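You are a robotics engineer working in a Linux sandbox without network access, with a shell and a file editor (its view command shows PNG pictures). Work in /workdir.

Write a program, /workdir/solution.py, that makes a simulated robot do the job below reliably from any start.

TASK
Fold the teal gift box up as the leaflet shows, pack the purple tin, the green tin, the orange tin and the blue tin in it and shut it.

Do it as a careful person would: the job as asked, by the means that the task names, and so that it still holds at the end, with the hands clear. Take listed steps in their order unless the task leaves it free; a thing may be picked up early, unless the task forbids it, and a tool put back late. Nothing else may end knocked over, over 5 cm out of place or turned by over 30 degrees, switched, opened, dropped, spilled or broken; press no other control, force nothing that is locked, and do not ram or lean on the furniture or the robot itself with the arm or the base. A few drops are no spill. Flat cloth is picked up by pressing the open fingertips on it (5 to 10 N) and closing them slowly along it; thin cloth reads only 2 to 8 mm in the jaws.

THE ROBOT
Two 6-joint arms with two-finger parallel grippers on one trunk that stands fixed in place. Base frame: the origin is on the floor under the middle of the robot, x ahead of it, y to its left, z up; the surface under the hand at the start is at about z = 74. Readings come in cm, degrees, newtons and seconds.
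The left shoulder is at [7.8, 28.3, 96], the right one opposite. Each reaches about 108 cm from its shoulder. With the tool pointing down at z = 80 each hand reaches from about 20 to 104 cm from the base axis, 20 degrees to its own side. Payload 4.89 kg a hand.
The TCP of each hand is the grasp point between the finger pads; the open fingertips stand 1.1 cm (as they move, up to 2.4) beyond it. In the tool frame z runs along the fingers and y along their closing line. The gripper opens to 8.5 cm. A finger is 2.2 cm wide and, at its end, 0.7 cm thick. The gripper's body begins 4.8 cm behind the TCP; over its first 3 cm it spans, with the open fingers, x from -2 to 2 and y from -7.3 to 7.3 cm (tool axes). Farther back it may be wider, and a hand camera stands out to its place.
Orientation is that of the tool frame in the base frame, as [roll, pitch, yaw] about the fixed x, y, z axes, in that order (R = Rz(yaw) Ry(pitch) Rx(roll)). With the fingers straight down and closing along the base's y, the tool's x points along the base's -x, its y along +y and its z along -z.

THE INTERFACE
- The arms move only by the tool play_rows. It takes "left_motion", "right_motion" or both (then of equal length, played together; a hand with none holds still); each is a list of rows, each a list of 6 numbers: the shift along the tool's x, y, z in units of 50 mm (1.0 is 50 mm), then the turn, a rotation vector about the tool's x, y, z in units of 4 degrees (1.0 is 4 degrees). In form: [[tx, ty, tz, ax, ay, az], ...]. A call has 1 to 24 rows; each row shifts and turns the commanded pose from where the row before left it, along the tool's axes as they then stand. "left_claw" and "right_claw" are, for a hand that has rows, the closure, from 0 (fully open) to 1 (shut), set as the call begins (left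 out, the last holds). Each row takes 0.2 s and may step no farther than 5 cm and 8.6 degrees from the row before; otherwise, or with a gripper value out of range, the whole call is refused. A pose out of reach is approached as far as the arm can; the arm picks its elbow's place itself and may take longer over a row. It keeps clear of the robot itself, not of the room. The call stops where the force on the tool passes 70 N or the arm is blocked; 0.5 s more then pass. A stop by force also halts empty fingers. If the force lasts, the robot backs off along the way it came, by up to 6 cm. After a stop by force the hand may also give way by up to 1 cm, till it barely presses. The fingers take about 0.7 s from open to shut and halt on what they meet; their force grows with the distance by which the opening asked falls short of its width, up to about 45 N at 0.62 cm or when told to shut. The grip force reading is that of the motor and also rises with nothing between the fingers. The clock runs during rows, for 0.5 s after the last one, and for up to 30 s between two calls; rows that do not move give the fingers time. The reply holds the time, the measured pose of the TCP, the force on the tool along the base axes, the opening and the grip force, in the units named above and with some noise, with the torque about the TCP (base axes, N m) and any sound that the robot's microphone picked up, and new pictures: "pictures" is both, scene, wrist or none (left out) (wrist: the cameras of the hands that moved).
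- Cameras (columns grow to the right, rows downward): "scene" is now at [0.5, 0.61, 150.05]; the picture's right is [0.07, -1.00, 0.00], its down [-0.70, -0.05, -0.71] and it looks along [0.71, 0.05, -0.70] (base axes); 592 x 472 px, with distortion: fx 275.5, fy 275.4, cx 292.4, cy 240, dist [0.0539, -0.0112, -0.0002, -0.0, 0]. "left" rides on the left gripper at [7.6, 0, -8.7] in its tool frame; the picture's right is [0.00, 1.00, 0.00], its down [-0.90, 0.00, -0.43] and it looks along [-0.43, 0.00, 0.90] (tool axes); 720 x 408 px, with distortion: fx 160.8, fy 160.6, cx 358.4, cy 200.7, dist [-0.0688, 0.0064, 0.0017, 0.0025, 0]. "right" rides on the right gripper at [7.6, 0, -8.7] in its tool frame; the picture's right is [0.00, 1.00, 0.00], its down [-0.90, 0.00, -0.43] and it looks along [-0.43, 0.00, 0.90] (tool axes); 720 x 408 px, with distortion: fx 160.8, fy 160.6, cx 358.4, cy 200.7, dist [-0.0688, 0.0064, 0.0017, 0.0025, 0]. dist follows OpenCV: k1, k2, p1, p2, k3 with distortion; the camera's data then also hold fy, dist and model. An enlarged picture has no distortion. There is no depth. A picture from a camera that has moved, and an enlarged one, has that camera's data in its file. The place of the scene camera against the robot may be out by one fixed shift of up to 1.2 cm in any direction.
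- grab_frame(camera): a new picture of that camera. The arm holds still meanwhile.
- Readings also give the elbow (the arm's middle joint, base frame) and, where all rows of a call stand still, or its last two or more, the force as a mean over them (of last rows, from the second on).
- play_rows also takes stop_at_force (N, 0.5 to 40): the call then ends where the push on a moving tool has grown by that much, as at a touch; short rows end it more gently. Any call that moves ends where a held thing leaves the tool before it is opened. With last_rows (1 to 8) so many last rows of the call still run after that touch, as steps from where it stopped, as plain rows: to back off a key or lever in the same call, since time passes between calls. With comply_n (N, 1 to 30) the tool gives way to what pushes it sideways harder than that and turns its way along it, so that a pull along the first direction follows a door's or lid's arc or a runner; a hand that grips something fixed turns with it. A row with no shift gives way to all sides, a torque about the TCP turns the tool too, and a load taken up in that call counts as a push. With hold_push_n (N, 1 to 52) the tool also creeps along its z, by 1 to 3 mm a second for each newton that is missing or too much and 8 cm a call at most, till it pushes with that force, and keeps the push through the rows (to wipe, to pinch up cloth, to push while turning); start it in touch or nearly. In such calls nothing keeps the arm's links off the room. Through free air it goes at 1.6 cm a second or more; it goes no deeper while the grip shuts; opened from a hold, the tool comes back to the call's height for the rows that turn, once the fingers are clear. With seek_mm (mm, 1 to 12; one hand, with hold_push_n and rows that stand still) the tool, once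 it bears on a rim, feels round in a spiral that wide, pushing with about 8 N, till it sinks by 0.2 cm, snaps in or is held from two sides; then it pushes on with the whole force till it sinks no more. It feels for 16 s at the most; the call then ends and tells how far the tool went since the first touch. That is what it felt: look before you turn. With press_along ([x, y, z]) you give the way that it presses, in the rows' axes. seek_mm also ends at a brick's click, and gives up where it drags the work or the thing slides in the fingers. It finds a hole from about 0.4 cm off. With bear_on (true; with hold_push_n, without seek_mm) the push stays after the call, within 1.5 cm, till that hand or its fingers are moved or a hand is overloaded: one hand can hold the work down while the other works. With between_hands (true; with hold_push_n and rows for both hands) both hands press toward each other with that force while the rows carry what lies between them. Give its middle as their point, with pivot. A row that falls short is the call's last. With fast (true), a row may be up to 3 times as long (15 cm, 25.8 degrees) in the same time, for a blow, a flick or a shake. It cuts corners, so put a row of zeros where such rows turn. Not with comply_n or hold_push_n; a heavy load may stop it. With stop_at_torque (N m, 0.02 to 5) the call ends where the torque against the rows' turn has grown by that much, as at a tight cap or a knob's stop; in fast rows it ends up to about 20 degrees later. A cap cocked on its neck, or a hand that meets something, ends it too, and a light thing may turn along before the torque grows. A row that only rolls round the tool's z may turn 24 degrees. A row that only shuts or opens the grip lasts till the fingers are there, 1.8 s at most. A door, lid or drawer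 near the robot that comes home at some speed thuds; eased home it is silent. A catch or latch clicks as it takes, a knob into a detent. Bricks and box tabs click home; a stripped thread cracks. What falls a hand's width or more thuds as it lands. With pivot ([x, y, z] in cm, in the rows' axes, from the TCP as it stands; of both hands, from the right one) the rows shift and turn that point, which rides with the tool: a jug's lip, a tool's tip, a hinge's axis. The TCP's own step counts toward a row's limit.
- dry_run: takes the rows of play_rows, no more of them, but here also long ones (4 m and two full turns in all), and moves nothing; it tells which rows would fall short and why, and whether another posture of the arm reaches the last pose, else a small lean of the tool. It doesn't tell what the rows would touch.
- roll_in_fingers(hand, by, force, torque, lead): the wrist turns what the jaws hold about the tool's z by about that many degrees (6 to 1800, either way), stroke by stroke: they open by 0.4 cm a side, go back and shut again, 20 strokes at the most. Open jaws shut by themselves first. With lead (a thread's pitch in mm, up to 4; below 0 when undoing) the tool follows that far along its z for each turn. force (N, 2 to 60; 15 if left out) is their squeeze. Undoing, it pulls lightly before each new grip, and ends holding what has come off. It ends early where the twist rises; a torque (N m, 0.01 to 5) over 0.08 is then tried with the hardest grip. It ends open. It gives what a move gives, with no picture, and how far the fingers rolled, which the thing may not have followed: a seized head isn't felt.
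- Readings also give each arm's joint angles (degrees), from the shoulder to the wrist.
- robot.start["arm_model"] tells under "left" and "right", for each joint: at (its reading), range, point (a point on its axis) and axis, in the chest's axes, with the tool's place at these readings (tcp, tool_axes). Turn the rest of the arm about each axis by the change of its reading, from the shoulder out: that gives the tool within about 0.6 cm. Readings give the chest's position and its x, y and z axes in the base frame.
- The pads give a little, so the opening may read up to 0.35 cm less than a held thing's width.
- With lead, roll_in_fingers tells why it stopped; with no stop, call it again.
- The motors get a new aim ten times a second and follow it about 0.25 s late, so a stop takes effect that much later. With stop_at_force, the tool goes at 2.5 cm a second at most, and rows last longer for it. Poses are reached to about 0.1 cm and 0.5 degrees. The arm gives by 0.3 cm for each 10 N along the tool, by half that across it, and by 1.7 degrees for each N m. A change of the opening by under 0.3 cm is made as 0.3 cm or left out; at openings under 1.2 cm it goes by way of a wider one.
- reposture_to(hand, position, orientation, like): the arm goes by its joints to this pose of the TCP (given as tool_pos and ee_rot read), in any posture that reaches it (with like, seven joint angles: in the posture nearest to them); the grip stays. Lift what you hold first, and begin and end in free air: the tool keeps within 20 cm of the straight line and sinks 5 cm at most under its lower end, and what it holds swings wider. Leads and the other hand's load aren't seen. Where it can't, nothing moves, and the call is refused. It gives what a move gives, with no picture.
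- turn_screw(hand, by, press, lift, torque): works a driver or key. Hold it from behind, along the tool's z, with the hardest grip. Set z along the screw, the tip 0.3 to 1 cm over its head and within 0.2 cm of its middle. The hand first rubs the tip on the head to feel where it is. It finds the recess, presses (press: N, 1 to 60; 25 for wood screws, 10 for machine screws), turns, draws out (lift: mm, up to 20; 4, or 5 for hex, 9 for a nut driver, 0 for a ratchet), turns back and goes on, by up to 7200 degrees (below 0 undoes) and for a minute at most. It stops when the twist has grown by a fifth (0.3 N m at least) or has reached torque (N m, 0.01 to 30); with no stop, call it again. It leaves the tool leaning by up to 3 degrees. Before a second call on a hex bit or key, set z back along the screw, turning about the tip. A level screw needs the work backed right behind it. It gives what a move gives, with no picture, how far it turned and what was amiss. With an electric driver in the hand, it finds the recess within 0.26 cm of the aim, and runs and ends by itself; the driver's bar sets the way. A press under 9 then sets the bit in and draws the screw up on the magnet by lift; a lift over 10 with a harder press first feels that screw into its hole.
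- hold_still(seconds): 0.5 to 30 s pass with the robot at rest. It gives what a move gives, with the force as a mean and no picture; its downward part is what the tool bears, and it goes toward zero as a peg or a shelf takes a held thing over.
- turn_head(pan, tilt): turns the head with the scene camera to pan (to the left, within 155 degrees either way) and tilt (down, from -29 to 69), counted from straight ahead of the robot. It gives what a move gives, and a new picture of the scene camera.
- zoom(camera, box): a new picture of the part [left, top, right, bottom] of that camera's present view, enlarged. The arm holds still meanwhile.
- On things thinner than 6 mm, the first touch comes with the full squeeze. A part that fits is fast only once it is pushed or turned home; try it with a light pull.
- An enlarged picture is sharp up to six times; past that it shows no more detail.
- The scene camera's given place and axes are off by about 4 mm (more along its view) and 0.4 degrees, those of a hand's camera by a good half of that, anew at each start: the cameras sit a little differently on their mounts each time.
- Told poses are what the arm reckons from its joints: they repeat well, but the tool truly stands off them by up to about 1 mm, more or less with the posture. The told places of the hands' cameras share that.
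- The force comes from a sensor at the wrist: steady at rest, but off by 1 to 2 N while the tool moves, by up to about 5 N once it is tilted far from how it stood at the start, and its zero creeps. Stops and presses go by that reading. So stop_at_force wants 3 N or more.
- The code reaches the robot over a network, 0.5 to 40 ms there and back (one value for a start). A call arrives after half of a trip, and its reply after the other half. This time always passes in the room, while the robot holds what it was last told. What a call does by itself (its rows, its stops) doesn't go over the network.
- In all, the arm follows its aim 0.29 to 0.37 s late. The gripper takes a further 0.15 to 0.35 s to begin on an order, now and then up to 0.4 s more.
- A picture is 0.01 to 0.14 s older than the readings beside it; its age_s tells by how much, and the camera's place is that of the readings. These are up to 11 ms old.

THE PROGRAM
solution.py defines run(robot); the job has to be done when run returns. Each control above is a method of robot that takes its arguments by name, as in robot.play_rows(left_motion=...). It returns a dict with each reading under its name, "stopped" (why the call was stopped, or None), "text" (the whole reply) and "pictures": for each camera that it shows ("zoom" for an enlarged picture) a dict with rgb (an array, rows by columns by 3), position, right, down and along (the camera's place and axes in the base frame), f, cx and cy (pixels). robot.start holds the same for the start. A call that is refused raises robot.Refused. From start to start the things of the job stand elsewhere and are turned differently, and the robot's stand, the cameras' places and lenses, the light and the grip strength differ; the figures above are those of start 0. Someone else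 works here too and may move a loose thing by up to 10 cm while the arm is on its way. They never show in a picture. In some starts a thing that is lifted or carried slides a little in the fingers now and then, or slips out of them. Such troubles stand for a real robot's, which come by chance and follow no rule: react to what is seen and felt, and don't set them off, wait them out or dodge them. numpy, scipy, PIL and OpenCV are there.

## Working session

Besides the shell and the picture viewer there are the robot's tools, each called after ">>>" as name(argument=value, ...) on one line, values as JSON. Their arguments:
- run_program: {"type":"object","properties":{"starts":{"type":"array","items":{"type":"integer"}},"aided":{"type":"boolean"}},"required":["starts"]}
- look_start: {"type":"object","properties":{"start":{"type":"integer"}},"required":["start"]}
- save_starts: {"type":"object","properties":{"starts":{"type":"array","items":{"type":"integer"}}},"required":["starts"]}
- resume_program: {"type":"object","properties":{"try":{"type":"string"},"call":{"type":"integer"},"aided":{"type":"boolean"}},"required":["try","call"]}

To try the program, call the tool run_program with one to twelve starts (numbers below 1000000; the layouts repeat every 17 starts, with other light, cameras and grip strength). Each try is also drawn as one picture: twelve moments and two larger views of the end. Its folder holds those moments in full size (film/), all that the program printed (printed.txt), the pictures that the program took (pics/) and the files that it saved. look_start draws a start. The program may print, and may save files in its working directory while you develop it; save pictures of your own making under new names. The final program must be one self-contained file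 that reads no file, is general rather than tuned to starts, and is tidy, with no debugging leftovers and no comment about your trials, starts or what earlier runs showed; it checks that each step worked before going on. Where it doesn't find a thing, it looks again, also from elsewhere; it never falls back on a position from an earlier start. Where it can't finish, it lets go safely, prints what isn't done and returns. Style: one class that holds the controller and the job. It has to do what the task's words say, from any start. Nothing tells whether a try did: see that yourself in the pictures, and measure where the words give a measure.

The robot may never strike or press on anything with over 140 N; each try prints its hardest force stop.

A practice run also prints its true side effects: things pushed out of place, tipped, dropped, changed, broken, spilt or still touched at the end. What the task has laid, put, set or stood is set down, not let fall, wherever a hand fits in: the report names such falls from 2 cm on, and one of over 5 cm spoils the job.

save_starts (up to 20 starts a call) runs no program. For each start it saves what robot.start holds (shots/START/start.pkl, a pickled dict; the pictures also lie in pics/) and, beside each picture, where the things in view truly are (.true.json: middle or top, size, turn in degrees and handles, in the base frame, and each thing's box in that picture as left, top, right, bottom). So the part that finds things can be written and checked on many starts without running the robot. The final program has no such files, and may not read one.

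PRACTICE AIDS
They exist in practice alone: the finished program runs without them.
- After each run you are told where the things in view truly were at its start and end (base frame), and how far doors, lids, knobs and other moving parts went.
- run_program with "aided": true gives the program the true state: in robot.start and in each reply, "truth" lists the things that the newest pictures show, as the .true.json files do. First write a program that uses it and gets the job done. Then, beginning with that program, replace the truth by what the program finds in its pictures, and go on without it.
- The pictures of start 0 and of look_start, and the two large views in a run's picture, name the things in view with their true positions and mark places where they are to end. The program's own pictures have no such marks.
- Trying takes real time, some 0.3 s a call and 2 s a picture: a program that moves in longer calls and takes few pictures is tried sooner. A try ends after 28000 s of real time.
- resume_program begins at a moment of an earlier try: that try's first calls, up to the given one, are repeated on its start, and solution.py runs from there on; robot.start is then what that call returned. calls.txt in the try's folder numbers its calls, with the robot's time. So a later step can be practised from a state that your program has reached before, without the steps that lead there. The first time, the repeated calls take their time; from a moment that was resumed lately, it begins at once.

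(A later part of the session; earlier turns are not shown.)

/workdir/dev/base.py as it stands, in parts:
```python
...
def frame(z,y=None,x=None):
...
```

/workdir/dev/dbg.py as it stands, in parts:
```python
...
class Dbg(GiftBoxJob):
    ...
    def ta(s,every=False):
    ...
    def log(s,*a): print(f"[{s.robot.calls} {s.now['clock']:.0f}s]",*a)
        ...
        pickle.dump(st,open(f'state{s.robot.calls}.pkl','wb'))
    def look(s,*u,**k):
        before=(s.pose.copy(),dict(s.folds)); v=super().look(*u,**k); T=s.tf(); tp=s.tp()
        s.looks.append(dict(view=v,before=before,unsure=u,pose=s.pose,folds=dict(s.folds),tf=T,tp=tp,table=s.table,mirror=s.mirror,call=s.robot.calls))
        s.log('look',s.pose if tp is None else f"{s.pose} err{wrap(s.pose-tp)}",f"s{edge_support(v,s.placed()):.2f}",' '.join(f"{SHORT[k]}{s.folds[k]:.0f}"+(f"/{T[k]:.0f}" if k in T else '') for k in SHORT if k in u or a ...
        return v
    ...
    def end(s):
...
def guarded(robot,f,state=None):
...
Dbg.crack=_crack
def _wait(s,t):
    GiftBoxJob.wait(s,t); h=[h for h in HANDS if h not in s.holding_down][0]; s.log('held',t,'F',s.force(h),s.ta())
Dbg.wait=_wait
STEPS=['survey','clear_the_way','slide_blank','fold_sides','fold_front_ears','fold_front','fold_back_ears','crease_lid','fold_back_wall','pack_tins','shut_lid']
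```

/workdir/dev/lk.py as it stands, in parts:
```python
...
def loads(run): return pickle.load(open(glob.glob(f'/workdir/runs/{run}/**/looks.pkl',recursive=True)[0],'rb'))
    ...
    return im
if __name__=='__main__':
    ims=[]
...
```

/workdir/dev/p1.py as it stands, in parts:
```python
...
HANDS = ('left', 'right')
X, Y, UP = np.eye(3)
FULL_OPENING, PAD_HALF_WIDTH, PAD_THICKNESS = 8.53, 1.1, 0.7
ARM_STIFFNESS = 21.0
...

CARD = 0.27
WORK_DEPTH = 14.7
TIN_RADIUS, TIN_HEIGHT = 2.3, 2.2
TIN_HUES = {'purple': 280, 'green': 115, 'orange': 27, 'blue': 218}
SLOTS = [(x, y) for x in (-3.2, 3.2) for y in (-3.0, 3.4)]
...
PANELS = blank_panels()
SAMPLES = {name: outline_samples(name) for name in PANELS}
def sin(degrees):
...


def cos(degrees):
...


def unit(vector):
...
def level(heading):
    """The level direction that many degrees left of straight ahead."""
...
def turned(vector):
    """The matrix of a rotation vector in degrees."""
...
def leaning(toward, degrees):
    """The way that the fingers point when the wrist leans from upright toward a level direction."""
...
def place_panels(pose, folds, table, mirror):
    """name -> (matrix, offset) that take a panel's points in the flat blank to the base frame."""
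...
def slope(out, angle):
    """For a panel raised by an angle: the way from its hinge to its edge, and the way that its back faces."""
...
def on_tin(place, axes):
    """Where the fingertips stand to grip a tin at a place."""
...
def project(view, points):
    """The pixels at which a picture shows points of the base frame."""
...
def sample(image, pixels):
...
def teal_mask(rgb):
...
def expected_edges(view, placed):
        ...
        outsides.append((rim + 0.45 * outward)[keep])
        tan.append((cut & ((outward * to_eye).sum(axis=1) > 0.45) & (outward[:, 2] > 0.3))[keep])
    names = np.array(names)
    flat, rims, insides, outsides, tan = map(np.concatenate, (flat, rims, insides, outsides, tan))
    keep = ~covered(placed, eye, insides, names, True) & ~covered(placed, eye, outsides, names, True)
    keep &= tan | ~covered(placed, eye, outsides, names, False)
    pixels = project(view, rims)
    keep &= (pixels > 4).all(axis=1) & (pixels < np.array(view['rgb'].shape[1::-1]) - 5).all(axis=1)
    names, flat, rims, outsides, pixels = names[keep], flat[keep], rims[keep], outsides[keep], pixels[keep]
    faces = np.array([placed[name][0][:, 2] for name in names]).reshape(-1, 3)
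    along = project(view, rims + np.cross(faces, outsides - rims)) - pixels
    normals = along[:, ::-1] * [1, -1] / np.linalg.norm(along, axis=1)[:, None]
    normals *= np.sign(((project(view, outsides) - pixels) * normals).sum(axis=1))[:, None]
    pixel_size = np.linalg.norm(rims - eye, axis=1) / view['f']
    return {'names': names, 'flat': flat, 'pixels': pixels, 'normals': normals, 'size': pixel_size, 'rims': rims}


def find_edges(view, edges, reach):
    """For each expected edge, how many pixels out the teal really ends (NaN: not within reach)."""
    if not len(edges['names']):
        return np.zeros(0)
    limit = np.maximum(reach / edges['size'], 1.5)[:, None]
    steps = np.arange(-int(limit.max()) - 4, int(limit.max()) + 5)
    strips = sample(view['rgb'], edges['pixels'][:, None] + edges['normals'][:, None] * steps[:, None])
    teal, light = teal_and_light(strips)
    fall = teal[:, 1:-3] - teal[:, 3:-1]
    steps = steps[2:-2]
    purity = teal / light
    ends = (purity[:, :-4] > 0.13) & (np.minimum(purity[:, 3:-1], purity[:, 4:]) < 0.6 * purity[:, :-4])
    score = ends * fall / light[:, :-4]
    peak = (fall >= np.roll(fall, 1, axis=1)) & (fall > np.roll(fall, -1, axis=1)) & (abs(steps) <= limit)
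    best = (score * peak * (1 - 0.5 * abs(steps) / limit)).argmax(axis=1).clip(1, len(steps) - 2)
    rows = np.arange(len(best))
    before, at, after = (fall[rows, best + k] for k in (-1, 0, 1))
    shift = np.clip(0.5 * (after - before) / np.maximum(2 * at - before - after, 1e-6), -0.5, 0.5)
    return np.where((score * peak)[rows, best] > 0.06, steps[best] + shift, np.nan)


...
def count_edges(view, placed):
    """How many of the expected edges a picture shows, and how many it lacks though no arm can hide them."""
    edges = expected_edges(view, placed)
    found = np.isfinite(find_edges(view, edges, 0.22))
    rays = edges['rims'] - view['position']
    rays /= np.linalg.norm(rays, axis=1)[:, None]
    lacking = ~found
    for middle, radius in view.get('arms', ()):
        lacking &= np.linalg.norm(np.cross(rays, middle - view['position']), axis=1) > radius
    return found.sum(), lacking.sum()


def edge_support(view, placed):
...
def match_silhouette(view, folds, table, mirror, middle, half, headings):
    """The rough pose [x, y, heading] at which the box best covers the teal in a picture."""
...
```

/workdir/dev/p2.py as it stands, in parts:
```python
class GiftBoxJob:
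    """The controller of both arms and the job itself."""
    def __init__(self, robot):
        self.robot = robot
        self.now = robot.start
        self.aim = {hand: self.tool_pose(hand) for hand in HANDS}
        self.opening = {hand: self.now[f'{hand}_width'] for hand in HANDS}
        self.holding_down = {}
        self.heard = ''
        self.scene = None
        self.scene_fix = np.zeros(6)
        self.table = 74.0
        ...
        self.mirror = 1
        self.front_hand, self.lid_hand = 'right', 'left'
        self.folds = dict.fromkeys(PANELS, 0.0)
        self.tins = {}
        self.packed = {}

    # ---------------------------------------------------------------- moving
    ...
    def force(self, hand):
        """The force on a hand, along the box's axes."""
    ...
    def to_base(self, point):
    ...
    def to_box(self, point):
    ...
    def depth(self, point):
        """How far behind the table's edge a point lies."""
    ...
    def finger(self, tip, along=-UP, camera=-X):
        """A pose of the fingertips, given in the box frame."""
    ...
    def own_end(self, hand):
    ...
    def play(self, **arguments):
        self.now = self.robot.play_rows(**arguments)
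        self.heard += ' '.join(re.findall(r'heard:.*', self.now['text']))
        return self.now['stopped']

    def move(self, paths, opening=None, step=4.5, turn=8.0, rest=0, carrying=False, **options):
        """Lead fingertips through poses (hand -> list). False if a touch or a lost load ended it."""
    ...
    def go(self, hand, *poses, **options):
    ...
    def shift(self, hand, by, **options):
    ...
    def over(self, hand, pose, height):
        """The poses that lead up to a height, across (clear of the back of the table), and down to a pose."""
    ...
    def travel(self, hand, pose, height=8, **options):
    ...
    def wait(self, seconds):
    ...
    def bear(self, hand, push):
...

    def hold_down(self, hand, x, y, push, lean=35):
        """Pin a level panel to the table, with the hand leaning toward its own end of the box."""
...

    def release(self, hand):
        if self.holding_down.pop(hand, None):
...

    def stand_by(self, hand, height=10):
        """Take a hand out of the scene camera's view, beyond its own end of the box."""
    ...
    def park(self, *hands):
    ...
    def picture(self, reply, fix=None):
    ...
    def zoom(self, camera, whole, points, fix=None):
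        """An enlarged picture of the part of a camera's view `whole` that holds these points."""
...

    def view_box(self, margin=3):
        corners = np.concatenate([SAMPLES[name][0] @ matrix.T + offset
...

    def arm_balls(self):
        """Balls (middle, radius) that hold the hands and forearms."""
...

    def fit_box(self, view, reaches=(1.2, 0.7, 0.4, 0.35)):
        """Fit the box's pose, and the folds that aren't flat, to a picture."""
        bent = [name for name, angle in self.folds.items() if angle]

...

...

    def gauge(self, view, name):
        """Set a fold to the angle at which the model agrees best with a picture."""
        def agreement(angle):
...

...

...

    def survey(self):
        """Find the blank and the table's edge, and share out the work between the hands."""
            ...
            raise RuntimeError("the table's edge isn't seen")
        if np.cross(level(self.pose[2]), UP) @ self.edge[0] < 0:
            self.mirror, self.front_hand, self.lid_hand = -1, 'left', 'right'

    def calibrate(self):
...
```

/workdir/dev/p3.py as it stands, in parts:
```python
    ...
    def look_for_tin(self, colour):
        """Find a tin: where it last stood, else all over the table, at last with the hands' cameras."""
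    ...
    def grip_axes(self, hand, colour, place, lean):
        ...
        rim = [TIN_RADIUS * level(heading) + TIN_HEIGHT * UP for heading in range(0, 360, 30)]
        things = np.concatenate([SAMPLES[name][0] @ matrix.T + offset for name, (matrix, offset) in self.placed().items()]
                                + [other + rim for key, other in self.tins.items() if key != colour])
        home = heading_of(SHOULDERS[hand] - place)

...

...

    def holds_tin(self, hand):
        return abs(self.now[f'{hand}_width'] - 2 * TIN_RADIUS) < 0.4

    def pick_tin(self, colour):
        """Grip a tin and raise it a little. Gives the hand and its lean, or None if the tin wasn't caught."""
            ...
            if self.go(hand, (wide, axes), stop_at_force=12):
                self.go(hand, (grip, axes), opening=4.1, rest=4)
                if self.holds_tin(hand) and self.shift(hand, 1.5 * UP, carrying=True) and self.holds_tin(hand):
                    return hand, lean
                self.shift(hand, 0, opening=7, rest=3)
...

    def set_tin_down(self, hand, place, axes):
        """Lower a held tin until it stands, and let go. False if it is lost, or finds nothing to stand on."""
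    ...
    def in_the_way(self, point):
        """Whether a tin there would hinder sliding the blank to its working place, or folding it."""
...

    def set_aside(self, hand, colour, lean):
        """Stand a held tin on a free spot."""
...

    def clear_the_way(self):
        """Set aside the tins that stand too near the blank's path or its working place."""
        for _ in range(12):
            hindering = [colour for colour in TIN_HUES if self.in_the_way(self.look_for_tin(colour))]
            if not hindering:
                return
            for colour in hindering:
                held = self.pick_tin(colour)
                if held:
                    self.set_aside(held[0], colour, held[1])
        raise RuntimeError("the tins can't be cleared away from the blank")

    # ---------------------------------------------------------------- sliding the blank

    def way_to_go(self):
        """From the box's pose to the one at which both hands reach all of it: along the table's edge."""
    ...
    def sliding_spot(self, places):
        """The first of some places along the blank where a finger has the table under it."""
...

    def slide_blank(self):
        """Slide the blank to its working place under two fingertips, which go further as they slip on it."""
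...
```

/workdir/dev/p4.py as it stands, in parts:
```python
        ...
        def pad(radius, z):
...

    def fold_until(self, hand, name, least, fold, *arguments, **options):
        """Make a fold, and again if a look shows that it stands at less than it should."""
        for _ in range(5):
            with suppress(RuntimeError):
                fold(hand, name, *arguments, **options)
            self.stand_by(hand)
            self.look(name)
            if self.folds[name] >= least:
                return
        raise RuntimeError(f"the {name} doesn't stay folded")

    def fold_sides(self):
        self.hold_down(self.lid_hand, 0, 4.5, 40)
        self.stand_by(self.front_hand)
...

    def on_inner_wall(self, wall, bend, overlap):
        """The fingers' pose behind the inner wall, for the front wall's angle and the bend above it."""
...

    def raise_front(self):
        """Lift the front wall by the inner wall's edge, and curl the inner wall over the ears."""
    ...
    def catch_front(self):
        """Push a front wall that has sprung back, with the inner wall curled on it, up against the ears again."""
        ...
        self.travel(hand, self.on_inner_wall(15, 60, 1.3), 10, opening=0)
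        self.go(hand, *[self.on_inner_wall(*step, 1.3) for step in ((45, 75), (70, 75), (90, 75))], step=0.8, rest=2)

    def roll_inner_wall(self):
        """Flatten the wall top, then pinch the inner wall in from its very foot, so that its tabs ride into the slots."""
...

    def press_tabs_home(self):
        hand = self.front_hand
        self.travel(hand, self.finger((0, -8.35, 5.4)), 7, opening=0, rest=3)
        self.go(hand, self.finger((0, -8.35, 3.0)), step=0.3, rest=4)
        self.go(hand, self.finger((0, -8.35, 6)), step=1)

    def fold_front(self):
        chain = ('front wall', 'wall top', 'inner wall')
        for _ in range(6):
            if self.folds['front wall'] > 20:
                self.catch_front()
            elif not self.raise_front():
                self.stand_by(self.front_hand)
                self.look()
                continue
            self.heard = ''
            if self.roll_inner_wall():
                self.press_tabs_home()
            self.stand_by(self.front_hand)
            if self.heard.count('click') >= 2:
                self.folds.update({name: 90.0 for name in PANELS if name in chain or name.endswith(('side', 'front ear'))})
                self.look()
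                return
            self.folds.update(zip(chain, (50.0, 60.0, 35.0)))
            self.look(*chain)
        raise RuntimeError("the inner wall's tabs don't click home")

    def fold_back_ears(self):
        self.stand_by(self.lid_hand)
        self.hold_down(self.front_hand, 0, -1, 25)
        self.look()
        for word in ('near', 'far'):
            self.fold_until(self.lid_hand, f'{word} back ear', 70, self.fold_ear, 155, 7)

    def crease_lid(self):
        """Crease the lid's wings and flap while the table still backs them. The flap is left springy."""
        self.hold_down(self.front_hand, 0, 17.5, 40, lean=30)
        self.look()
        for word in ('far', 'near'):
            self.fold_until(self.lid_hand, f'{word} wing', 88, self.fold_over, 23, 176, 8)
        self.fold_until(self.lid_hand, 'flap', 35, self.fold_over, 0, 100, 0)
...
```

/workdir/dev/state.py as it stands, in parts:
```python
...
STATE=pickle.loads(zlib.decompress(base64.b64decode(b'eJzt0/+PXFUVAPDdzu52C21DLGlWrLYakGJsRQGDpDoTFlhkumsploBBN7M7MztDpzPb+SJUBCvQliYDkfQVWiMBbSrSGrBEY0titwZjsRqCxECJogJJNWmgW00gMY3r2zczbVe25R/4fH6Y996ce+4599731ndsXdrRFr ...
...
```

```bash
cd /workdir/dev; mkdir -p old/v1; cp p?.py dbg.py old/v1/
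python3 - <<'E'
import re
p2=open('p2.py').read()
a=p2.index('    def hold_down('); b=p2.index('    def release(')
p2=p2[:a]+'''    def descend(self, hand, pose, height, opening):
        """Travel to above a pose, and come down to it feeling for anything in the way."""
        self.go(hand, *self.over(hand, pose, height)[:-1], opening=opening)
        if not self.go(hand, pose, rest=2, stop_at_force=12):
            raise RuntimeError(f'the {hand} hand meets something on its way down')

    def hold_down(self, hand, x, y, push, lean=35, z=CARD):
        """Pin the box to the table with a hand that leans toward its own end, and see that it is the right spot."""
        own = self.own_end(hand)
        spot = np.array([x, y, z + 0.15]) + PAD_HALF_WIDTH * (UP * sin(lean) - own * cos(lean))
        self.release(hand)
        self.descend(hand, self.finger(spot, leaning(own, lean), own), 9, 4.5)
        free = self.force(hand)
        self.bear(hand, push)
        self.holding_down[hand] = push
        if (self.force(hand) - free)[2] < 0.5 * push:
            raise RuntimeError('the holding hand bears on nothing')
        self.look()
        if np.linalg.norm(self.to_box(self.tip(hand)) - spot) > 1.5:
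            raise RuntimeError('the box has been moved')

'''+p2[b:]
a=p2.index('    def gauge('); b=p2.index('    def survey(')
p2=p2[:a]+'''    def agreement(self, view, guess):
        """How well a picture agrees with the model, if some folds stand as guessed."""
        found, lacking = count_edges(view, self.placed(folds={**self.folds, **guess}))
        return found - 0.7 * lacking

    def gauge(self, view, name):
        """Set a fold to the angle at which the model agrees best with a picture."""
        angles = np.arange(0, 115, 3.0)
        scores = [self.agreement(view, {name: angle}) - 0.04 * abs(angle - self.folds[name]) for angle in angles]
        self.folds[name] = angles[np.convolve(np.pad(scores, 1, 'edge'), [1, 2, 1], 'valid').argmax()]

    def look(self, *unsure, guesses=(), astray=False):
        """Find the box's pose anew. Measure the folds named, and choose among guesses at linked folds."""
        pose, folds, fits = self.pose, self.folds, []
        for margin in (3, 14, 25)[astray:]:
            self.pose, self.folds = pose, dict(folds)
            view = self.view_box(margin, guesses)
            if margin > 3:
                self.pose, _ = match_silhouette(view, folds, self.table, self.mirror, pose, margin,
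                                                pose[2] + np.arange(-2 * margin, 2 * margin + 1, 2))
                view = self.view_box(3, guesses)
            support = self.fit_box(view)
            if guesses:
                self.folds.update(max(guesses, key=lambda guess: self.agreement(view, guess)))
                support = self.fit_box(view)
            if unsure:
                for name in unsure:
                    self.gauge(view, name)
                support = self.fit_box(view, (0.5, 0.35))
            fits.append((support, margin, self.pose, self.folds, view))
            if support > 0.7:
                break
        support, _, self.pose, self.folds, view = max(fits)
        if support < 0.45:
            self.pose, self.folds = pose, folds
            raise RuntimeError("the box isn't seen")
        return view

'''+p2[b:]
a=p2.index('    def view_box('); b=p2.index('    def arm_balls(')
p2=p2[:a]+'''    def outline(self, guess=None):
        """Points along the edges of all panels, in the base frame."""
        placed = self.placed(folds={**self.folds, **(guess or {})})
        return np.concatenate([SAMPLES[name][0] @ matrix.T + offset for name, (matrix, offset) in placed.items()])

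    def view_box(self, margin=3, guesses=()):
        outline = np.concatenate([self.outline(guess)[::3] for guess in (None, *guesses)])
        points = np.concatenate([outline + margin * way for way in (X, -X, Y, -Y, 2 * UP)])
        return {**self.zoom('scene', self.scene, points, self.scene_fix), 'arms': self.arm_balls()}

'''+p2[b:]
p2=p2.replace('''        if np.cross(level(self.pose[2]), UP) @ self.edge[0] < 0:
            self.mirror, self.front_hand, self.lid_hand = -1, 'left', 'right'
''','''        self.mirror = 1 if np.cross(level(self.pose[2]), UP) @ self.edge[0] > 0 else -1
        self.lid_hand, self.front_hand = HANDS[::self.mirror]
''')
p2=p2.replace('''        self.front_hand, self.lid_hand = 'right', 'left'
''','''        self.lid_hand, self.front_hand = HANDS
''').replace('''        self.packed = {}
''','''        self.carried = {}
        self.clicks = 0
''').replace('''        self.heard = ''
''','').replace('''        self.heard += ' '.join(re.findall(r'heard:.*', self.now['text']))
''','''        self.clicks += ' '.join(re.findall(r'heard:.*', self.now['text'])).count('click')
''')
open('p2.py','w').write(p2)

p3=open('p3.py').read()
p3=p3.replace('''        things = np.concatenate([SAMPLES[name][0] @ matrix.T + offset for name, (matrix, offset) in self.placed().items()]
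                                + [other + rim for key, other in self.tins.items() if key != colour])
''','''        things = np.concatenate([self.outline()] + [other + rim for key, other in self.tins.items() if key != colour])
''')
p3=p3.replace('''                self.go(hand, (grip, axes), opening=4.1, rest=4)
''','''                self.go(hand, (grip, axes), opening=4.1, rest=4)
                self.carried[hand] = place
''').replace('''        return abs(self.now[f'{hand}_width'] - 2 * TIN_RADIUS) < 0.4
''','''        return self.opening[hand] < 4.2 and abs(self.now[f'{hand}_width'] - 2 * TIN_RADIUS) < 0.35
''')
a=p3.index('    def slide_blank(')
p3=p3[:a]+'''    def slide_blank(self, way):
        """Slide the blank some of the way under two fingertips, which go further as they slip on it."""
        start, way = self.pose, way * (1.25, 1.25, 1.4)
        length = np.linalg.norm(way[:2]) + 0.42 * abs(way[2])
        shares = np.linspace(0, min(1, 12 / length), int(min(length, 12) / 0.7) + 2)
        flat = not any(self.folds.values())
        spots = {self.front_hand: self.sliding_spot((-11, -5) if flat else (-3,)),
                 self.lid_hand: self.sliding_spot((26, 21, 16) if flat else (21, 16))}

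        def fingers(shares, z):
            paths = {hand: [] for hand in spots}
            for share in shares:
                self.pose = start + share * way
                for hand, spot in spots.items():
                    paths[hand].append(self.finger((*spot, z)))
            return paths

        pressing = CARD - 6 / ARM_STIFFNESS
        self.move({hand: self.over(hand, path[0], 8) for hand, path in fingers([0], 6).items()}, opening=0)
        if self.move(fingers([0], 1.2), stop_at_force=12):
            self.move(fingers([0], pressing), step=0.6, rest=1)
            with suppress(RuntimeError):
                self.move(fingers(shares[1:], pressing))
        self.park(*HANDS)
        self.look(astray=True)

    def bring_to_work(self, slack):
        """Bring the box within some slack of its working place, with no tin in the way."""
        for _ in range(15):
            way = self.way_to_go()
            if abs(self.depth(self.to_base((0, 23, 0))) - self.depth(self.pose) - 0.45) < 2.1 * slack:
                way[2] = 0
            there = not way[2] and abs(self.depth(self.pose) - WORK_DEPTH) < slack and np.linalg.norm(way) < 5 * slack
            if there and self.holding_down:
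                return
            self.park(*HANDS)
            if self.clear_the_way():
                self.look()
            elif there:
                return
            else:
                self.slide_blank(way)
        raise RuntimeError("the blank doesn't slide to its working place")
'''
a=p3.index('    def clear_the_way('); b=p3.index('    # ---------------------------------------------------------------- sliding')
p3=p3[:a]+'''    def clear_the_way(self):
        """Set aside the tins that stand too near the blank's path or its working place. Gives their colours."""
        hindering = [colour for colour in TIN_HUES if self.in_the_way(self.look_for_tin(colour))]
        for colour in hindering:
            held = self.pick_tin(colour)
            if held:
                self.set_aside(colour, *held)
        return hindering

'''+p3[b:]
p3=p3.replace('def set_aside(self, hand, colour, lean)','def set_aside(self, colour, hand, lean)')
open('p3.py','w').write(p3)

p4=open('p4.py').read()
a=p4.index('    def fold_until('); b=p4.index('    def on_inner_wall(')
p4=p4[:a]+'''    def fold_until(self, hand, name, least, fold, *arguments, **options):
        """Make a fold, and again for as long as a look shows that it stands at less than it should."""
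        tries = 0
        while self.folds[name] < least:
            if tries == 4:
                raise RuntimeError(f"the {name} doesn't stay folded")
            tries += 1
            with suppress(RuntimeError):
                fold(hand, name, *arguments, **options)
            self.stand_by(hand)
            self.look(name)

'''+p4[b:]
a=p4.index('    def press_tabs_home(')
p4=p4[:a]+'''    def press_tabs_home(self):
        hand = self.front_hand
        for x in (0, -4.5, 4.5):
            self.travel(hand, self.finger((x, -8.35, 5.4)), 7, opening=0, rest=3)
            self.go(hand, self.finger((x, -8.35, 3.0)), step=0.3, rest=4)
            self.go(hand, self.finger((x, -8.35, 6)), step=1)
            if self.clicks >= 2:
                return

    def fold_front(self):
        """Raise the front wall and roll the inner wall in over the ears, until both tabs have clicked."""
        guesses = [{'front wall': wall, 'wall top': min(0.6 * bend, 90), 'inner wall': bend - min(0.6 * bend, 90)}
                   for wall in np.arange(0, 91, 10.0) for bend in np.arange(0, 181, 15.0)]
        for _ in range(5):
            if self.clicks >= 2:
                return
            with suppress(RuntimeError):
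                if self.folds['wall top'] + self.folds['inner wall'] > 160:
                    self.press_tabs_home()
                elif (self.catch_front() if self.folds['front wall'] > 20 else self.raise_front()):
                    if self.roll_inner_wall():
                        self.press_tabs_home()
            self.stand_by(self.front_hand)
            if self.clicks >= 2:
                self.folds.update({name: 90.0 for name in PANELS
                                   if name in guesses[0] or name.endswith(('side', 'front ear'))})
            self.look(guesses=guesses if self.clicks < 2 else ())
        if self.clicks < 2:
            raise RuntimeError("the inner wall's tabs don't click home")

    def fold_tray(self):
        """The leaflet's steps 2 to 5: the sides, the front ears, the front wall and the inner wall."""
        self.bring_to_work(0.55 if self.folds['near side'] < 12 else 1.5)
        self.stand_by(self.front_hand)
        self.hold_down(self.lid_hand, 0, 5.4, 40)
        for word in ('far', 'near'):
            self.fold_until(self.front_hand, f'{word} side', 72, self.fold_over, -0.5, 140, 8, firm=10.5, push=19)
        for word in ('far', 'near'):
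            self.fold_until(self.front_hand, f'{word} front ear', 65, self.fold_ear, 165, 13)
        self.fold_front()

    def fold_back_ears(self):
        self.bring_to_work(1.5)
        self.stand_by(self.lid_hand)
        self.hold_down(self.front_hand, 0, -1.9, 25)
        for word in ('near', 'far'):
            self.fold_until(self.lid_hand, f'{word} back ear', 70, self.fold_ear, 155, 7)

    def crease_lid(self):
        """Crease the lid's wings and flap while the table still backs them. The flap is left springy."""
        self.bring_to_work(1.5)
        self.stand_by(self.lid_hand)
        self.hold_down(self.front_hand, 0, 16.5, 40, lean=30)
        for word in ('far', 'near'):
            self.fold_until(self.lid_hand, f'{word} wing', 88, self.fold_over, 23, 176, 8)
        self.fold_until(self.lid_hand, 'flap', 35, self.fold_over, 0, 100, 0)

    def swing_lid_up(self, hand, name):
        """Pinch the near wing and swing the back wall upright, with the lid on it."""
        up_wing = slope(-X, self.folds['near wing'])[0]
        back = Y * cos(45) + up_wing * sin(45)
        rest = self.folds[name]

        def pinch(angle, away=0):
            swing = turned(X * angle)
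            tip = swing @ (np.array([-7.75, 13.85, 0]) + up_wing * 1.5 + back * away) + (0, 8.65, CARD / 2)
            return self.finger(tip, swing @ -back, swing @ Y)

        self.travel(hand, pinch(rest, 7), 7, opening=3.4)
        if not self.go(hand, pinch(rest), rest=2, stop_at_force=12):
            return
        self.go(hand, pinch(rest), opening=0, rest=4)
        with suppress(RuntimeError):
            if self.now[f'{hand}_width'] > CARD / 2:
                self.go(hand, *map(pinch, np.linspace(rest, 92, 12)), rest=5)
        self.go(hand, *map(pinch, (74, 66, 58, 50, 42)))
        self.go(hand, pinch(42), opening=3.4, rest=3)
        self.go(hand, pinch(42, 7))
        self.folds[name] = 31.0

    def fold_back_wall(self):
        self.stand_by(self.lid_hand)
        self.hold_down(self.front_hand, 2, -8.35, 10, lean=45, z=WALL_HEIGHT)
        self.fold_until(self.lid_hand, 'back wall', 18, self.swing_lid_up)

    # ---------------------------------------------------------------- packing and shutting

    def slot_of(self, colour):
        """The slot in the tray in which a tin was last seen, if any."""
        place = self.to_box(self.tins[colour])[:2]
        return next((slot for slot in SLOTS if np.linalg.norm(place - slot) < 1.3), None)

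    def pack_tin(self, colour, hand, lean):
        """Carry a held tin to a free slot, over the open lid if it comes from that end."""
        taken = [self.slot_of(other) for other in TIN_HUES if other != colour]
        x, y = max((slot for slot in SLOTS if slot not in taken),
                   key=lambda slot: slot[1] * self.own_end(hand)[1] + slot[0] / 2)
        side = unit([-1, -np.sign(x * y), 0])
        place, axes = self.finger((x, y, CARD), leaning(side, lean), side)
        above = on_tin(place, axes) + 5.5 * UP, axes
        start = self.to_box(self.tip(hand))
        if start[1] > 8:
            height = self.outline()[:, 2].max() - self.table + 3
            path = self.over(hand, (self.to_base((0, np.clip(start[1], 12, 23), height)), axes), height)
            path += [(self.to_base((x, 10, 7.5)), axes), above]
        else:
            path = self.over(hand, above, 6.4)
        if self.go(hand, *path, carrying=True, step=3) and self.holds_tin(hand):
            self.tins[colour] = place
            if not self.set_tin_down(hand, place, axes) and self.holds_tin(hand):
                raise RuntimeError(f'the {colour} tin finds nothing to stand on')
        self.park(hand)

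    def pack_tins(self):
        """Pack the tins one after the other, until a look shows each in a slot."""
        self.park(*HANDS)
        for _ in range(20):
            self.look()
            for colour in TIN_HUES:
                self.look_for_tin(colour)
            colour = next((colour for colour in TIN_HUES if not self.slot_of(colour)), None)
            if colour is None:
                return
            held = self.pick_tin(colour)
            if held:
                (self.set_aside if held[1] > 15 else self.pack_tin)(colour, *held)
        raise RuntimeError("the tins can't all be packed")

    def on_front_wall(self, lean, sink):
        """A pose of shut fingers on the front wall's top, from which they can tip upright to overhang it."""
        along, under = slope(Y, lean - 90)
        return self.finger(np.array([2, -8.785, WALL_HEIGHT - sink]) - 0.1 * under, along, -Y)

    def behind_lid(self, wall, lid, length, lean, gap=0.0):
        """The fingers' pose with a corner behind the lid, some length from its hinge, at these two folds."""
        along, behind = slope(Y, wall + lid)
        half = slope(Y, -lean)[0] * PAD_HALF_WIDTH
        hinge = np.array([-2, 8.65, CARD / 2]) + 4.35 * slope(Y, wall)[0]
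        touch = hinge + along * length + behind * (CARD / 2 + gap)
        return self.finger(touch + half * np.sign(half @ behind), leaning(Y, lean), Y)

    def swing_lid_shut(self):
        """Swing the lid over from behind, while the other hand's finger turns the flap in behind the front wall."""
        hand, guide = self.lid_hand, self.front_hand
        wall, lid = self.folds['back wall'], self.folds['lid']

        def on_lid(*angles):
            return [self.behind_lid(90, angle, 9.8 + 0.015 * angle, 35) for angle in angles]

        height = self.outline()[:, 2].max() - self.table + 3
        if wall + lid < 60:
            self.travel(hand, self.behind_lid(wall, lid, 19, 45, 1.5), height, opening=0)
            steps = [(wall, lid, 14.8, 45, 1), ((wall + 55) / 2, lid, 14.8, 45), (55, lid, 14.3, 45),
                     (63, lid, 12, 43), (70, lid, 10, 40), (80, lid, 9.3, 35), (90, lid, 9.5, 35)]
        else:
            self.travel(hand, self.behind_lid(wall, lid, 12, 35, 5), height, opening=0)
            steps = [(wall, lid, 9, 35, 1)] + [(angle, lid, 9, 35) for angle in np.linspace(wall, 90, 5)]
        self.go(hand, *[self.behind_lid(*step) for step in steps], step=2.5, rest=2)
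        self.go(hand, *on_lid(*np.linspace(min(lid + 10, 68), 68, 8)), step=2.5, rest=2)
        self.go(guide, *[self.on_front_wall(lean, 0.8) for lean in (28, 21, 14, 7, 0)], rest=2)
        self.go(hand, *on_lid(73, 78, 83), step=0.3, rest=2)
        self.go(guide, *[self.on_front_wall(lean, 0.8) for lean in (7, 14, 21, 28)], self.on_front_wall(35, -7))
        self.go(hand, *on_lid(87, 90, 93, 96), step=0.3, rest=4)
        self.go(hand, *on_lid(88, 50))
        self.folds.update({'back wall': 88.0, 'lid': 93.0})

    def shut_lid(self):
        """Shut the lid on the packed tins, and see that it stays down with the hands clear."""
        guesses = [{'back wall': wall, 'lid': lid}
                   for wall in np.arange(18, 91, 7.0) for lid in np.arange(2, 101, 7.0) if wall + lid < 186]
        for _ in range(5):
            self.look(guesses=guesses)
            if self.folds['back wall'] + self.folds['lid'] > 176:
                return
            self.descend(self.front_hand, self.on_front_wall(35, -0.5), 9, 0)
            self.go(self.front_hand, self.on_front_wall(35, 0.7), step=0.6, rest=2)
            self.look()
            if np.linalg.norm(self.on_front_wall(35, 0.3)[0] - self.tip(self.front_hand)) < 1:
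                self.swing_lid_shut()
            self.park(*HANDS)
            self.wait(5)
        raise RuntimeError("the lid doesn't stay shut")

    # ---------------------------------------------------------------- the whole job

    def let_go(self):
        """Put back a tin that is held, take the fingers off the box and park both hands."""
        for hand in HANDS:
            with suppress(RuntimeError, self.robot.Refused):
                self.release(hand)
                if self.holds_tin(hand):
                    place, axes = self.carried[hand], self.aim[hand][1]
                    height = self.outline()[:, 2].max() - self.table + 3
                    self.travel(hand, (on_tin(place, axes) + 3.5 * UP, axes), height)
                    self.set_tin_down(hand, place, axes)
                elif self.now[f'{hand}_width'] > self.opening[hand] + CARD / 2:
                    self.shift(hand, 0, opening=self.now[f'{hand}_width'] + 2, rest=3)
                self.shift(hand, -6 * self.aim[hand][1][:, 2])
        with suppress(RuntimeError, self.robot.Refused):
            self.park(*HANDS)

    def attempt(self, step):
        """Take a step. Where it fails, let go, look at the box afresh and take the step again."""
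        for failures in range(4):
            try:
                if failures and step != self.survey:
                    self.look(*[name for name in ('back wall',) if step == self.fold_back_wall])
                step()
                return True
            except (RuntimeError, ValueError, self.robot.Refused) as trouble:
                print(f'{step.__name__}: {trouble}')
                self.let_go()
        return False

    def run(self):
        steps = {
            'finding the blank': self.survey,
            'folding the sides and the front': self.fold_tray,
            'folding the back ears': self.fold_back_ears,
            "creasing the lid's wings and flap": self.crease_lid,
            'raising the back wall': self.fold_back_wall,
            'packing the tins': self.pack_tins,
            'shutting the lid': self.shut_lid,
        }
        for done, step in enumerate(steps.values()):
            if not self.attempt(step):
                print(f"Not done: {', '.join(list(steps)[done:])}.")
                return
        print('The box is folded, packed and shut.')
'''
p4=p4.replace('''((45, 75), (70, 75), (90, 75))], step=0.8, rest=2)
''','''((45, 75), (70, 75), (90, 75))], step=0.8, rest=2)
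        return True
''')
open('p4.py','w').write(p4)
p1=open('p1.py').read()
p1=p1.replace("CARD = 0.27\n","CARD, WALL_HEIGHT = 0.27, 4.62\n")
open('p1.py','w').write(p1)
d=open('dbg.py').read()
d=d.replace("STEPS=['survey','clear_the_way','slide_blank','fold_sides','fold_front_ears','fold_front','fold_back_ears','crease_lid','fold_back_wall','pack_tins','shut_lid']","STEPS=['survey','fold_tray','fold_back_ears','crease_lid','fold_back_wall','pack_tins','shut_lid']")
d=d.replace("if k in u or abs(","if k in u or k in (kw.get('guesses') or [{}])[0] or abs(").replace("def look(s,*u,**k):","def look(s,*u,**kw):").replace("super().look(*u,**k)","super().look(*u,**kw)")
d=d.replace("""def _wait(s,t):
    GiftBoxJob.wait(s,t); h=[h for h in HANDS if h not in s.holding_down][0]; s.log('held',t,'F',s.force(h),s.ta())
""","""def _wait(s,t):
    GiftBoxJob.wait(s,t); h=[h for h in HANDS if h not in s.holding_down][0]
    if s.verbose: s.log('held',t,'F',s.force(h),s.ta())
""")
open('dbg.py','w').write(d)
E
cat > r.py <<'E'
def run(robot):
    def f(b):
        b.verbose=('shut_lid',)
        b.scene['rgb']=b.scene['rgb']; b.carried={}; b.clicks=2
        for n in STEPS[5:]: b.step(n)
    guarded(robot,f,STATE)
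E
./mk.sh p1.py p2.py p3.py p4.py dbg.py state.py r.py
```

```text
(no output)
```

>>> resume_program(try="058_start16", call=317, aided=true)

```text
start 16: the program ran to its end; ended at 852 s after 80 calls; force stops 0; side effects: none; picture: runs/060_start16/film.png
truly, at the start (base frame, cm): teal gift box middle [72.5, 7.2, 74.1], turned 86.0 degrees; purple tin middle [65.1, -11.7, 75.1], turned 47.0 degrees; teal gift box inside top [72.4, 7.2, 74.3], turned 86.0 degrees; green tin middle [89.9, 27.4, 75.1], turned 61.0 degrees; orange tin middle [57.3, -17.6, 75.1], turned 119.0 degrees; blue tin middle [104.9, 23.8, 75.1], turned 132.0 degrees; teal gift box right back ear middle [62.6, 18.3, 74.1], turned to 0.0 degrees (shut 90.0, open 0.0); teal gift box right lid wing middle [51.9, 18.2, 74.1], turned to 0.0 degrees (shut 90.0, open 0.0); teal gift box left side middle [71.7, -3.1, 74.1], turned to 0.0 degrees (shut 90.0, open 0.0); teal gift box right side middle [73.3, 17.5, 74.1], turned to 0.0 degrees (shut 90.0, open 0.0); teal gift box left back ear middle [61.0, -2.2, 74.1], turned to 0.0 degrees (shut 90.0, open 0.0); teal gift box left front ear middle [82.7, -3.9, 74.1], turned to -0.0 degrees (shut 90.0, open 0.0); teal gift box back wall middle [61.7, 8.0, 74.1], turned to -0.0 degrees (shut 90.0, open 0.0); teal gift box lid middle [51.5, 8.9, 74.1], turned to -0.0 degrees (shut 90.0, open 0.0); teal gift box left lid wing middle [50.5, -0.5, 74.1], turned to 0.0 degrees (shut 90.0, open 0.0); teal gift box right front ear middle [84.3, 16.6, 74.1], turned to -0.0 degrees (shut 90.0, open 0.0)
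truly, at the end (base frame, cm): teal gift box middle [65.5, 6.5, 74.2], turned 133.0 degrees; purple tin middle [65.1, 1.9, 75.4], turned -71.0 degrees; teal gift box inside top [65.4, 6.4, 74.3], turned 133.0 degrees; green tin middle [69.8, 6.3, 75.4], turned 69.0 degrees; orange tin middle [60.9, 6.6, 75.4], turned 94.0 degrees; blue tin middle [65.5, 10.7, 75.4], turned 52.0 degrees
truly, parts that move: teal gift box right back ear turns from 90 (shut) to 0 (open) degrees: 0 at the start, 0 to 89.2 on the way, 89.2 at the end; teal gift box right lid wing turns from 90 (shut) to 0 (open) degrees: 0 at the start, 0 to 99 on the way, 98.6 at the end; teal gift box left side turns from 90 (shut) to 0 (open) degrees: 0 at the start, 0 to 89.8 on the way, 89.8 at the end; teal gift box right side turns from 90 (shut) to 0 (open) degrees: 0 at the start, 0 to 89.8 on the way, 89.8 at the end; teal gift box left back ear turns from 90 (shut) to 0 (open) degrees: 0 at the start, 0 to 86.5 on the way, 86.5 at the end; teal gift box left front ear turns from 90 (shut) to 0 (open) degrees: -0 at the start, -0 to -0 on the way, -0 at the end; teal gift box back wall turns from 90 (shut) to 0 (open) degrees: -0 at the start, -0 to 88 on the way, 85.9 at the end; teal gift box lid turns from 90 (shut) to 0 (open) degrees: -0 at the start, -0.7 to 82.5 on the way, 82.5 at the end
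7] w0.00 WT95 IW84 fl91
[344 710s] held 5 F [ 0.54  0.28 -0.35] nBe89 fl53 BW79 lid63
[345 710s] look [ 65.72   6.74 223.86] err[ 0.02  0.04 -0.14] s0.87 BW52/79 lid44/63
[347 719s] l tip [ 1.96 -8.68  5.10] F [-0.76  0.38  0.45] w0.00 nBe86 BW51 lid45
[348 721s] l tip [ 2.00 -8.78  4.38] F [-1.95 -1.36 10.63] w0.00 
[349 721s] look [ 65.71   6.73 223.82] err[ 0.01  0.03 -0.18] s0.86 
[351 728s] r tip [-2.03  3.37 10.38] F [-0.01  0.82  0.44] w0.00 nBe89 BW78 lid60
[352 731s] r tip [-2.06 -2.19  9.34] F [0.11 0.87 1.19] w0.00 lid72
[353 733s] l tip [ 2.04 -8.92  4.51] F [-0.96 -5.45 14.27] w0.00 fl82 lid73
[354 736s] r tip [-2.06 -3.10  7.45] F [-1.14  6.60 16.79] w0.00 fl91 lid80
[356 742s] r tip [-2.04 -3.33  7.43] F [-2.58 16.13 61.04] w0.00 fl93 lid78
[360 755s] held 5 F [ 0.24  0.14 -0.12] fl86 BW86 lid82
[361 755s] look [ 65.80   6.80 223.74] err[ 0.10  0.10 -0.26] s0.75 FW73/89 fl48/86 BW87/86 lid82/82
[363 765s] l tip [ 1.97 -8.56  5.18] F [-0.95  0.12  0.64] w0.00 
[364 766s] l tip [ 2.02 -8.68  4.39] F [-1.53 -1.27 10.54] w0.00 
[365 766s] look [ 65.73   6.78 223.71] err[ 0.03  0.08 -0.29] s0.80 fl48/87
[367 774s] r tip [-2.01 -1.05  7.02] F [-1.40  5.17 10.38] w0.00 fl89 BW88 lid81
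[368 777s] r tip [-2.03 -2.28  9.31] F [-0.02  0.45 -0.19] w0.00 fl87 lid82
[369 779s] l tip [ 2.09 -8.77  4.52] F [ 0.46 -5.05 13.55] w0.00 fl89
[370 783s] r tip [-2.01 -3.15  7.49] F [-1.43  6.34 15.79] w0.00 fl91 lid81
[372 788s] r tip [-2.01 -3.38  7.48] F [-1.95 16.11 60.00] w0.00 fl93 lid78
[376 801s] held 5 F [ 0.34  0.12 -0.24] fl86 BW86 lid82
[381 801s] look [ 65.71   6.74 223.51] err[ 0.01  0.14 -0.49] s0.75 FW73/89 fl48/86 BW87/86 lid82/82
[383 816s] l tip [ 2.01 -8.52  5.16] F [-0.81  0.24  0.56] w0.00 
[384 817s] l tip [ 2.02 -8.64  4.39] F [-1.55 -0.96  9.63] w0.00 
[385 817s] look [ 65.65   6.69 223.45] err[0.05 0.09 0.45] s0.80 fl48/87
[387 825s] r tip [-2.07 -1.06  7.05] F [-0.47  4.48  8.56] w0.00 fl89 BW88 lid80
[388 828s] r tip [-2.06 -2.27  9.41] F [-0.01  0.81  0.20] w0.00 fl87 lid82
[389 830s] l tip [ 2.05 -8.74  4.52] F [-1.23 -4.59 14.28] w0.00 
[390 834s] r tip [-2.05 -3.11  7.50] F [-1.11  6.25 16.30] w0.00 fl89
[392 839s] r tip [-2.08 -3.37  7.51] F [-1.72 15.38 60.48] w0.00 fl92 lid78
[396 852s] held 5 F [0.59 0.25 0.02] fl86 BW86 lid82
[397 852s] look [ 65.57   6.64 223.15] err[0.07 0.14 0.15] s0.71 FW73/89 fl48/86 BW86/86 lid92/82
[397 852s] << shut_lid
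[397 852s] end nS90 fS90 nFe90 FW89 WT95 IW84 nBe89 fBe86 nW99 fW101 fl86 BW86 lid82
```

```bash
cd /workdir; head -14 runs/060_start16/printed.txt; cd dev; python3 lk.py 060_start16:361,397; grep -n "tip" ../runs/048_start3/printed.txt | tail -22
```

```text
[319 663s] look [ 65.67   6.69 224.15] err[-0.03  0.09  0.15] s0.89 
[328 663s] << pack_tins
[329 663s] look [ 65.70   6.69 224.17] err[0.00 0.09 0.17] s0.88 BW25 lid1
[331 673s] l tip [ 1.97 -8.58  5.17] F [-0.94  0.08  0.63] w0.00 nS89 fS89 nFe90 FW89 WT88 IW91 nBe86 fBe85 fW101 BW26
[332 674s] l tip [ 2.02 -8.70  4.39] F [-1.74 -0.98  8.82] w0.00 
[333 674s] look [ 65.69   6.69 224.17] err[-0.01  0.09  0.17] s0.89 
[335 683s] r tip [-2.02  9.58 13.40] F [-0.47  1.39 -0.07] w0.00 nW99 fl46 BW86 lid8
[336 686s] r tip [-2.03 -2.20  9.34] F [0.19 1.21 1.52] w0.00 lid67
[337 688s] l tip [ 2.10 -8.91  4.55] F [ 0.44 -6.71 12.83] w0.00 fl87
[338 691s] r tip [-2.05 -3.03  7.58] F [-1.33 12.49 20.44] w0.00 WT90 IW89 fl94 lid77
[340 696s] r tip [-2.02 -3.18  7.50] F [-3.30 20.58 63.67] w0.00 WT95 IW84 fl91
[344 710s] held 5 F [ 0.54  0.28 -0.35] nBe89 fl53 BW79 lid63
[345 710s] look [ 65.72   6.74 223.86] err[ 0.02  0.04 -0.14] s0.87 BW52/79 lid44/63
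[347 719s] l tip [ 1.96 -8.68  5.10] F [-0.76  0.38  0.45] w0.00 nBe86 BW51 lid45
476 592
12:guide t=352 r tip=[ 2.03 -8.76  4.47] F=[-1.65 -0.21 11.00] w=0.0 oF=[-0.27  0.66  0.80] | lid=-1 back wall=32 left lid wing=100 right lid wing=102 left back ear=84 right back ear=83 lid flap=49 left side=89 right side=89 inner wall=87 wall top=92 front wall=89 left front ear=90 [72.7, -8.7, 74.1] -14.0 0
16:guide t=364 r tip=[ 2.11 -8.79  4.53] F=[-2.48 -5.43 14.77] w=0.0 oF=[0.20 3.35 3.50] | lid=67 back wall=91 left lid wing=100 right lid wing=102 left back ear=84 right back ear=83 lid flap=93 left side=89 right side=90 inner wall=87 wall top=92 front wall=91 left front ear=90 [72.8, -8.6, 74.1] -14.0 0
```

View /workdir/pics/a.png

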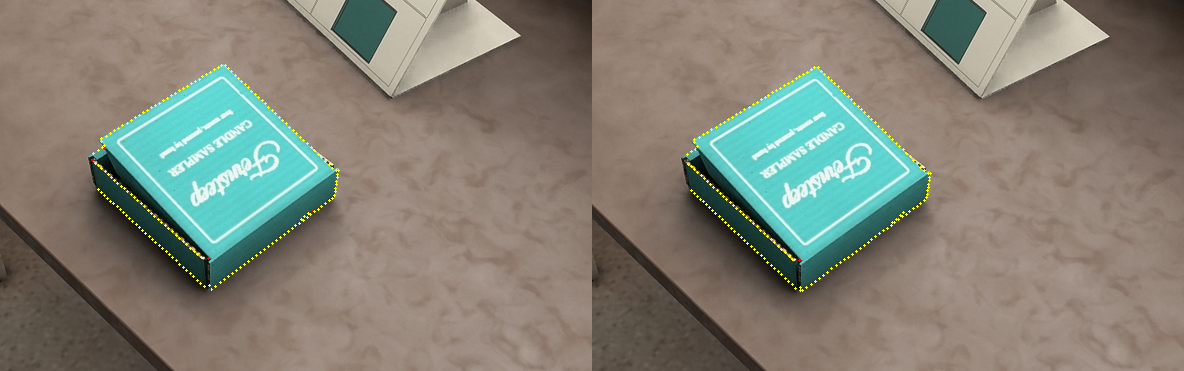

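```bash
cd /workdir; cut -c1-170 runs/048_start3/printed.txt | tail -12; cd dev
python3 - <<'E'
p1=open('p1.py').read()
p1=p1.replace('''    names, flat, rims, outsides, pixels = names[keep], flat[keep], rims[keep], outsides[keep], pixels[keep]
''','''    names, flat, rims, outsides, pixels, tan = (part[keep] for part in (names, flat, rims, outsides, pixels, tan))
''').replace('''    normals *= np.sign(((project(view, outsides) - pixels) * normals).sum(axis=1))[:, None]
    pixel_size = np.linalg.norm(rims - eye, axis=1) / view['f']
    return {'names': names, 'flat': flat, 'pixels': pixels, 'normals': normals, 'size': pixel_size, 'rims': rims}
''','''    room = ((project(view, outsides) - pixels) * normals).sum(axis=1)
    return {'names': names, 'flat': flat, 'rims': rims, 'tan': tan, 'pixels': pixels,
            'normals': normals * np.sign(room)[:, None], 'size': np.linalg.norm(rims - eye, axis=1) / view['f']}
''').replace('''    found = np.isfinite(find_edges(view, edges, 0.22))
''','''    if not len(edges['names']):
        return 0, 0
    beyond = sample(view['rgb'], (edges['pixels'] + edges['normals'] * 0.5 / edges['size'][:, None])[None])[0]
    found = np.isfinite(find_edges(view, edges, 0.22)) & (edges['tan'] | ~teal_mask(beyond))
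''')
open('p1.py','w').write(p1)
p2=open('p2.py').read()
p2=p2.replace("""Fit the box's pose, and the folds that aren't flat, to a picture.""","""Fit the box's pose, and the folds that are neither flat nor locked square, to a picture.""").replace("in self.folds.items() if angle]","in self.folds.items() if angle not in (0, 90)]")
open('p2.py','w').write(p2)
E
cat > t6.py <<'E'
exec(open('lk.py').read().split("if __name__")[0])
for run in sys.argv[1:]:
  for L in loads(run):
    v=L['view']; f={**L['folds'],**L['tf']}
    P=lambda g:place_panels(L['pose'],{**f,**g},L['table'],L['mirror'])
    out=f"{L['call']} s{edge_support(v,P({})):.2f}"
    if run.startswith('060'):
        G=[{'back wall':w,'lid':l,'flap':fl} for w in np.arange(18,91,7.) for l in np.arange(2,101,7.) if w+l<186 for fl in ([47] if w+l<160 else [47,88])]
        sc=[]
        for g in G:
            a,b=count_edges(v,P(g)); sc.append((round(a-.7*b),*map(int,g.values())))
        print(out,[round(f[k]) for k in('back wall','lid','flap')],sorted(sc)[::-1][:6])
    else: print(out,end='; ')
E
time python3 t6.py 060_start16 058_start16 056_start16 055_start15
```

```text
guide t=364 r tip=[ 2.11 -8.79  4.53] F=[-2.48 -5.43 14.77] w=0.0 oF=[0.20 3.35 3.50] | lid=67 back wall=91 left lid wing=100 right lid wing=102 left back ear=84 right ba
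163 [-0.69  2.81  2.82] 91 72 97 100 102 84 83 [72.8, -8.6, 74.1] -14.0 0
168 [-0.72  1.64  2.41] 91 78 96 100 102 84 83 [72.8, -8.6, 74.1] -14.0 0
173 [-0.28  0.38  1.40] 91 87 91 100 102 84 83 [72.8, -8.6, 74.1] -14.0 0
177 [-0.69  0.59  1.28] 91 90 88 100 101 84 83 [72.8, -8.6, 74.1] -13.0 0 []
180 [-0.34  0.66  0.96] 91 93 86 100 101 84 83 [72.8, -8.7, 74.1] -13.0 0 []
183 [-0.88 -0.53  3.06] 91 95 84 99 101 84 83 [72.8, -8.7, 74.1] -13.0 0 []
186 [-3.95 -0.18 13.60] 91 95 84 99 101 84 83 [72.8, -8.7, 74.1] -13.0 0 []
87 95 84 99 101 89 83 [72.8, -8.6, 74.1] -13.0 0
95.0 87 95 84 99 101 89 83 [72.8, -8.6, 74.1] -13.0 0
95.0 87 95 84 99 101 89 83 [72.8, -8.6, 74.1] -13.0 0
95.0 87 95 84 99 101 89 83 [72.8, -8.6, 74.1] -13.0 0
319 s0.89 [26, 0, 47] [(285, 25, 2, 47), (154, 18, 16, 47), (133, 25, 9, 47), (113, 25, 44, 47), (112, 18, 9, 47), (108, 32, 37, 47)]
329 s0.88 [25, 1, 47] [(284, 25, 2, 47), (150, 18, 16, 47), (132, 25, 9, 47), (115, 25, 44, 47), (109, 32, 37, 47), (108, 32, 2, 47)]
333 s0.82 [26, 1, 47] [(274, 25, 2, 47), (139, 18, 16, 47), (132, 18, 9, 47), (124, 25, 9, 47), (105, 25, 44, 47), (101, 32, 37, 47)]
345 s0.34 [79, 63, 53] [(140, 53, 44, 47), (102, 67, 23, 47), (93, 53, 37, 47), (92, 46, 51, 47), (82, 53, 30, 47), (78, 53, 51, 47)]
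349 s0.84 [51, 45, 53] [(131, 53, 44, 47), (104, 67, 23, 47), (91, 53, 37, 47), (90, 46, 51, 47), (84, 53, 65, 47), (84, 46, 16, 47)]
361 s0.85 [86, 82, 86] [(165, 81, 86, 88), (118, 88, 79, 88), (116, 81, 86, 47), (110, 88, 79, 47), (110, 67, 100, 47), (104, 74, 93, 88)]
365 s0.86 [86, 82, 87] [(163, 81, 86, 88), (130, 88, 79, 88), (130, 81, 86, 47), (125, 88, 79, 47), (112, 74, 93, 88), (110, 74, 93, 47)]
381 s0.85 [86, 82, 86] [(162, 81, 86, 88), (118, 88, 79, 88), (113, 81, 86, 47), (110, 88, 79, 47), (108, 67, 100, 47), (102, 74, 93, 88)]
385 s0.86 [86, 82, 87] [(156, 81, 86, 88), (130, 88, 79, 88), (125, 88, 79, 47), (123, 81, 86, 47), (110, 67, 100, 47), (109, 74, 93, 88)]
397 s0.87 [86, 82, 86] [(164, 81, 86, 88), (123, 88, 79, 88), (115, 88, 79, 47), (115, 81, 86, 47), (106, 67, 100, 47), (104, 74, 93, 88)]
230 s0.91; 241 s0.52; 242 s0.51; 258 s0.90; 273 s0.90; 289 s0.90; 162 s0.86; 169 s0.88; 175 s0.88; 181 s0.89; 187 s0.85; 200 s0.85; 214 s0.85; 60 s0.91; 66 s0.90; 72 s0.90; 78 s0.91; 84 s0.90; 90 s0.91; 96 s0.90; 102 s0.91; 108 s0.90; 114 s0.90; 120 s0.90; 126 s0.91; 132 s0.91; 138 s0.91; 144 s0.91; 
real	0m21.322s
user	0m18.693s
sys	0m2.342s
```

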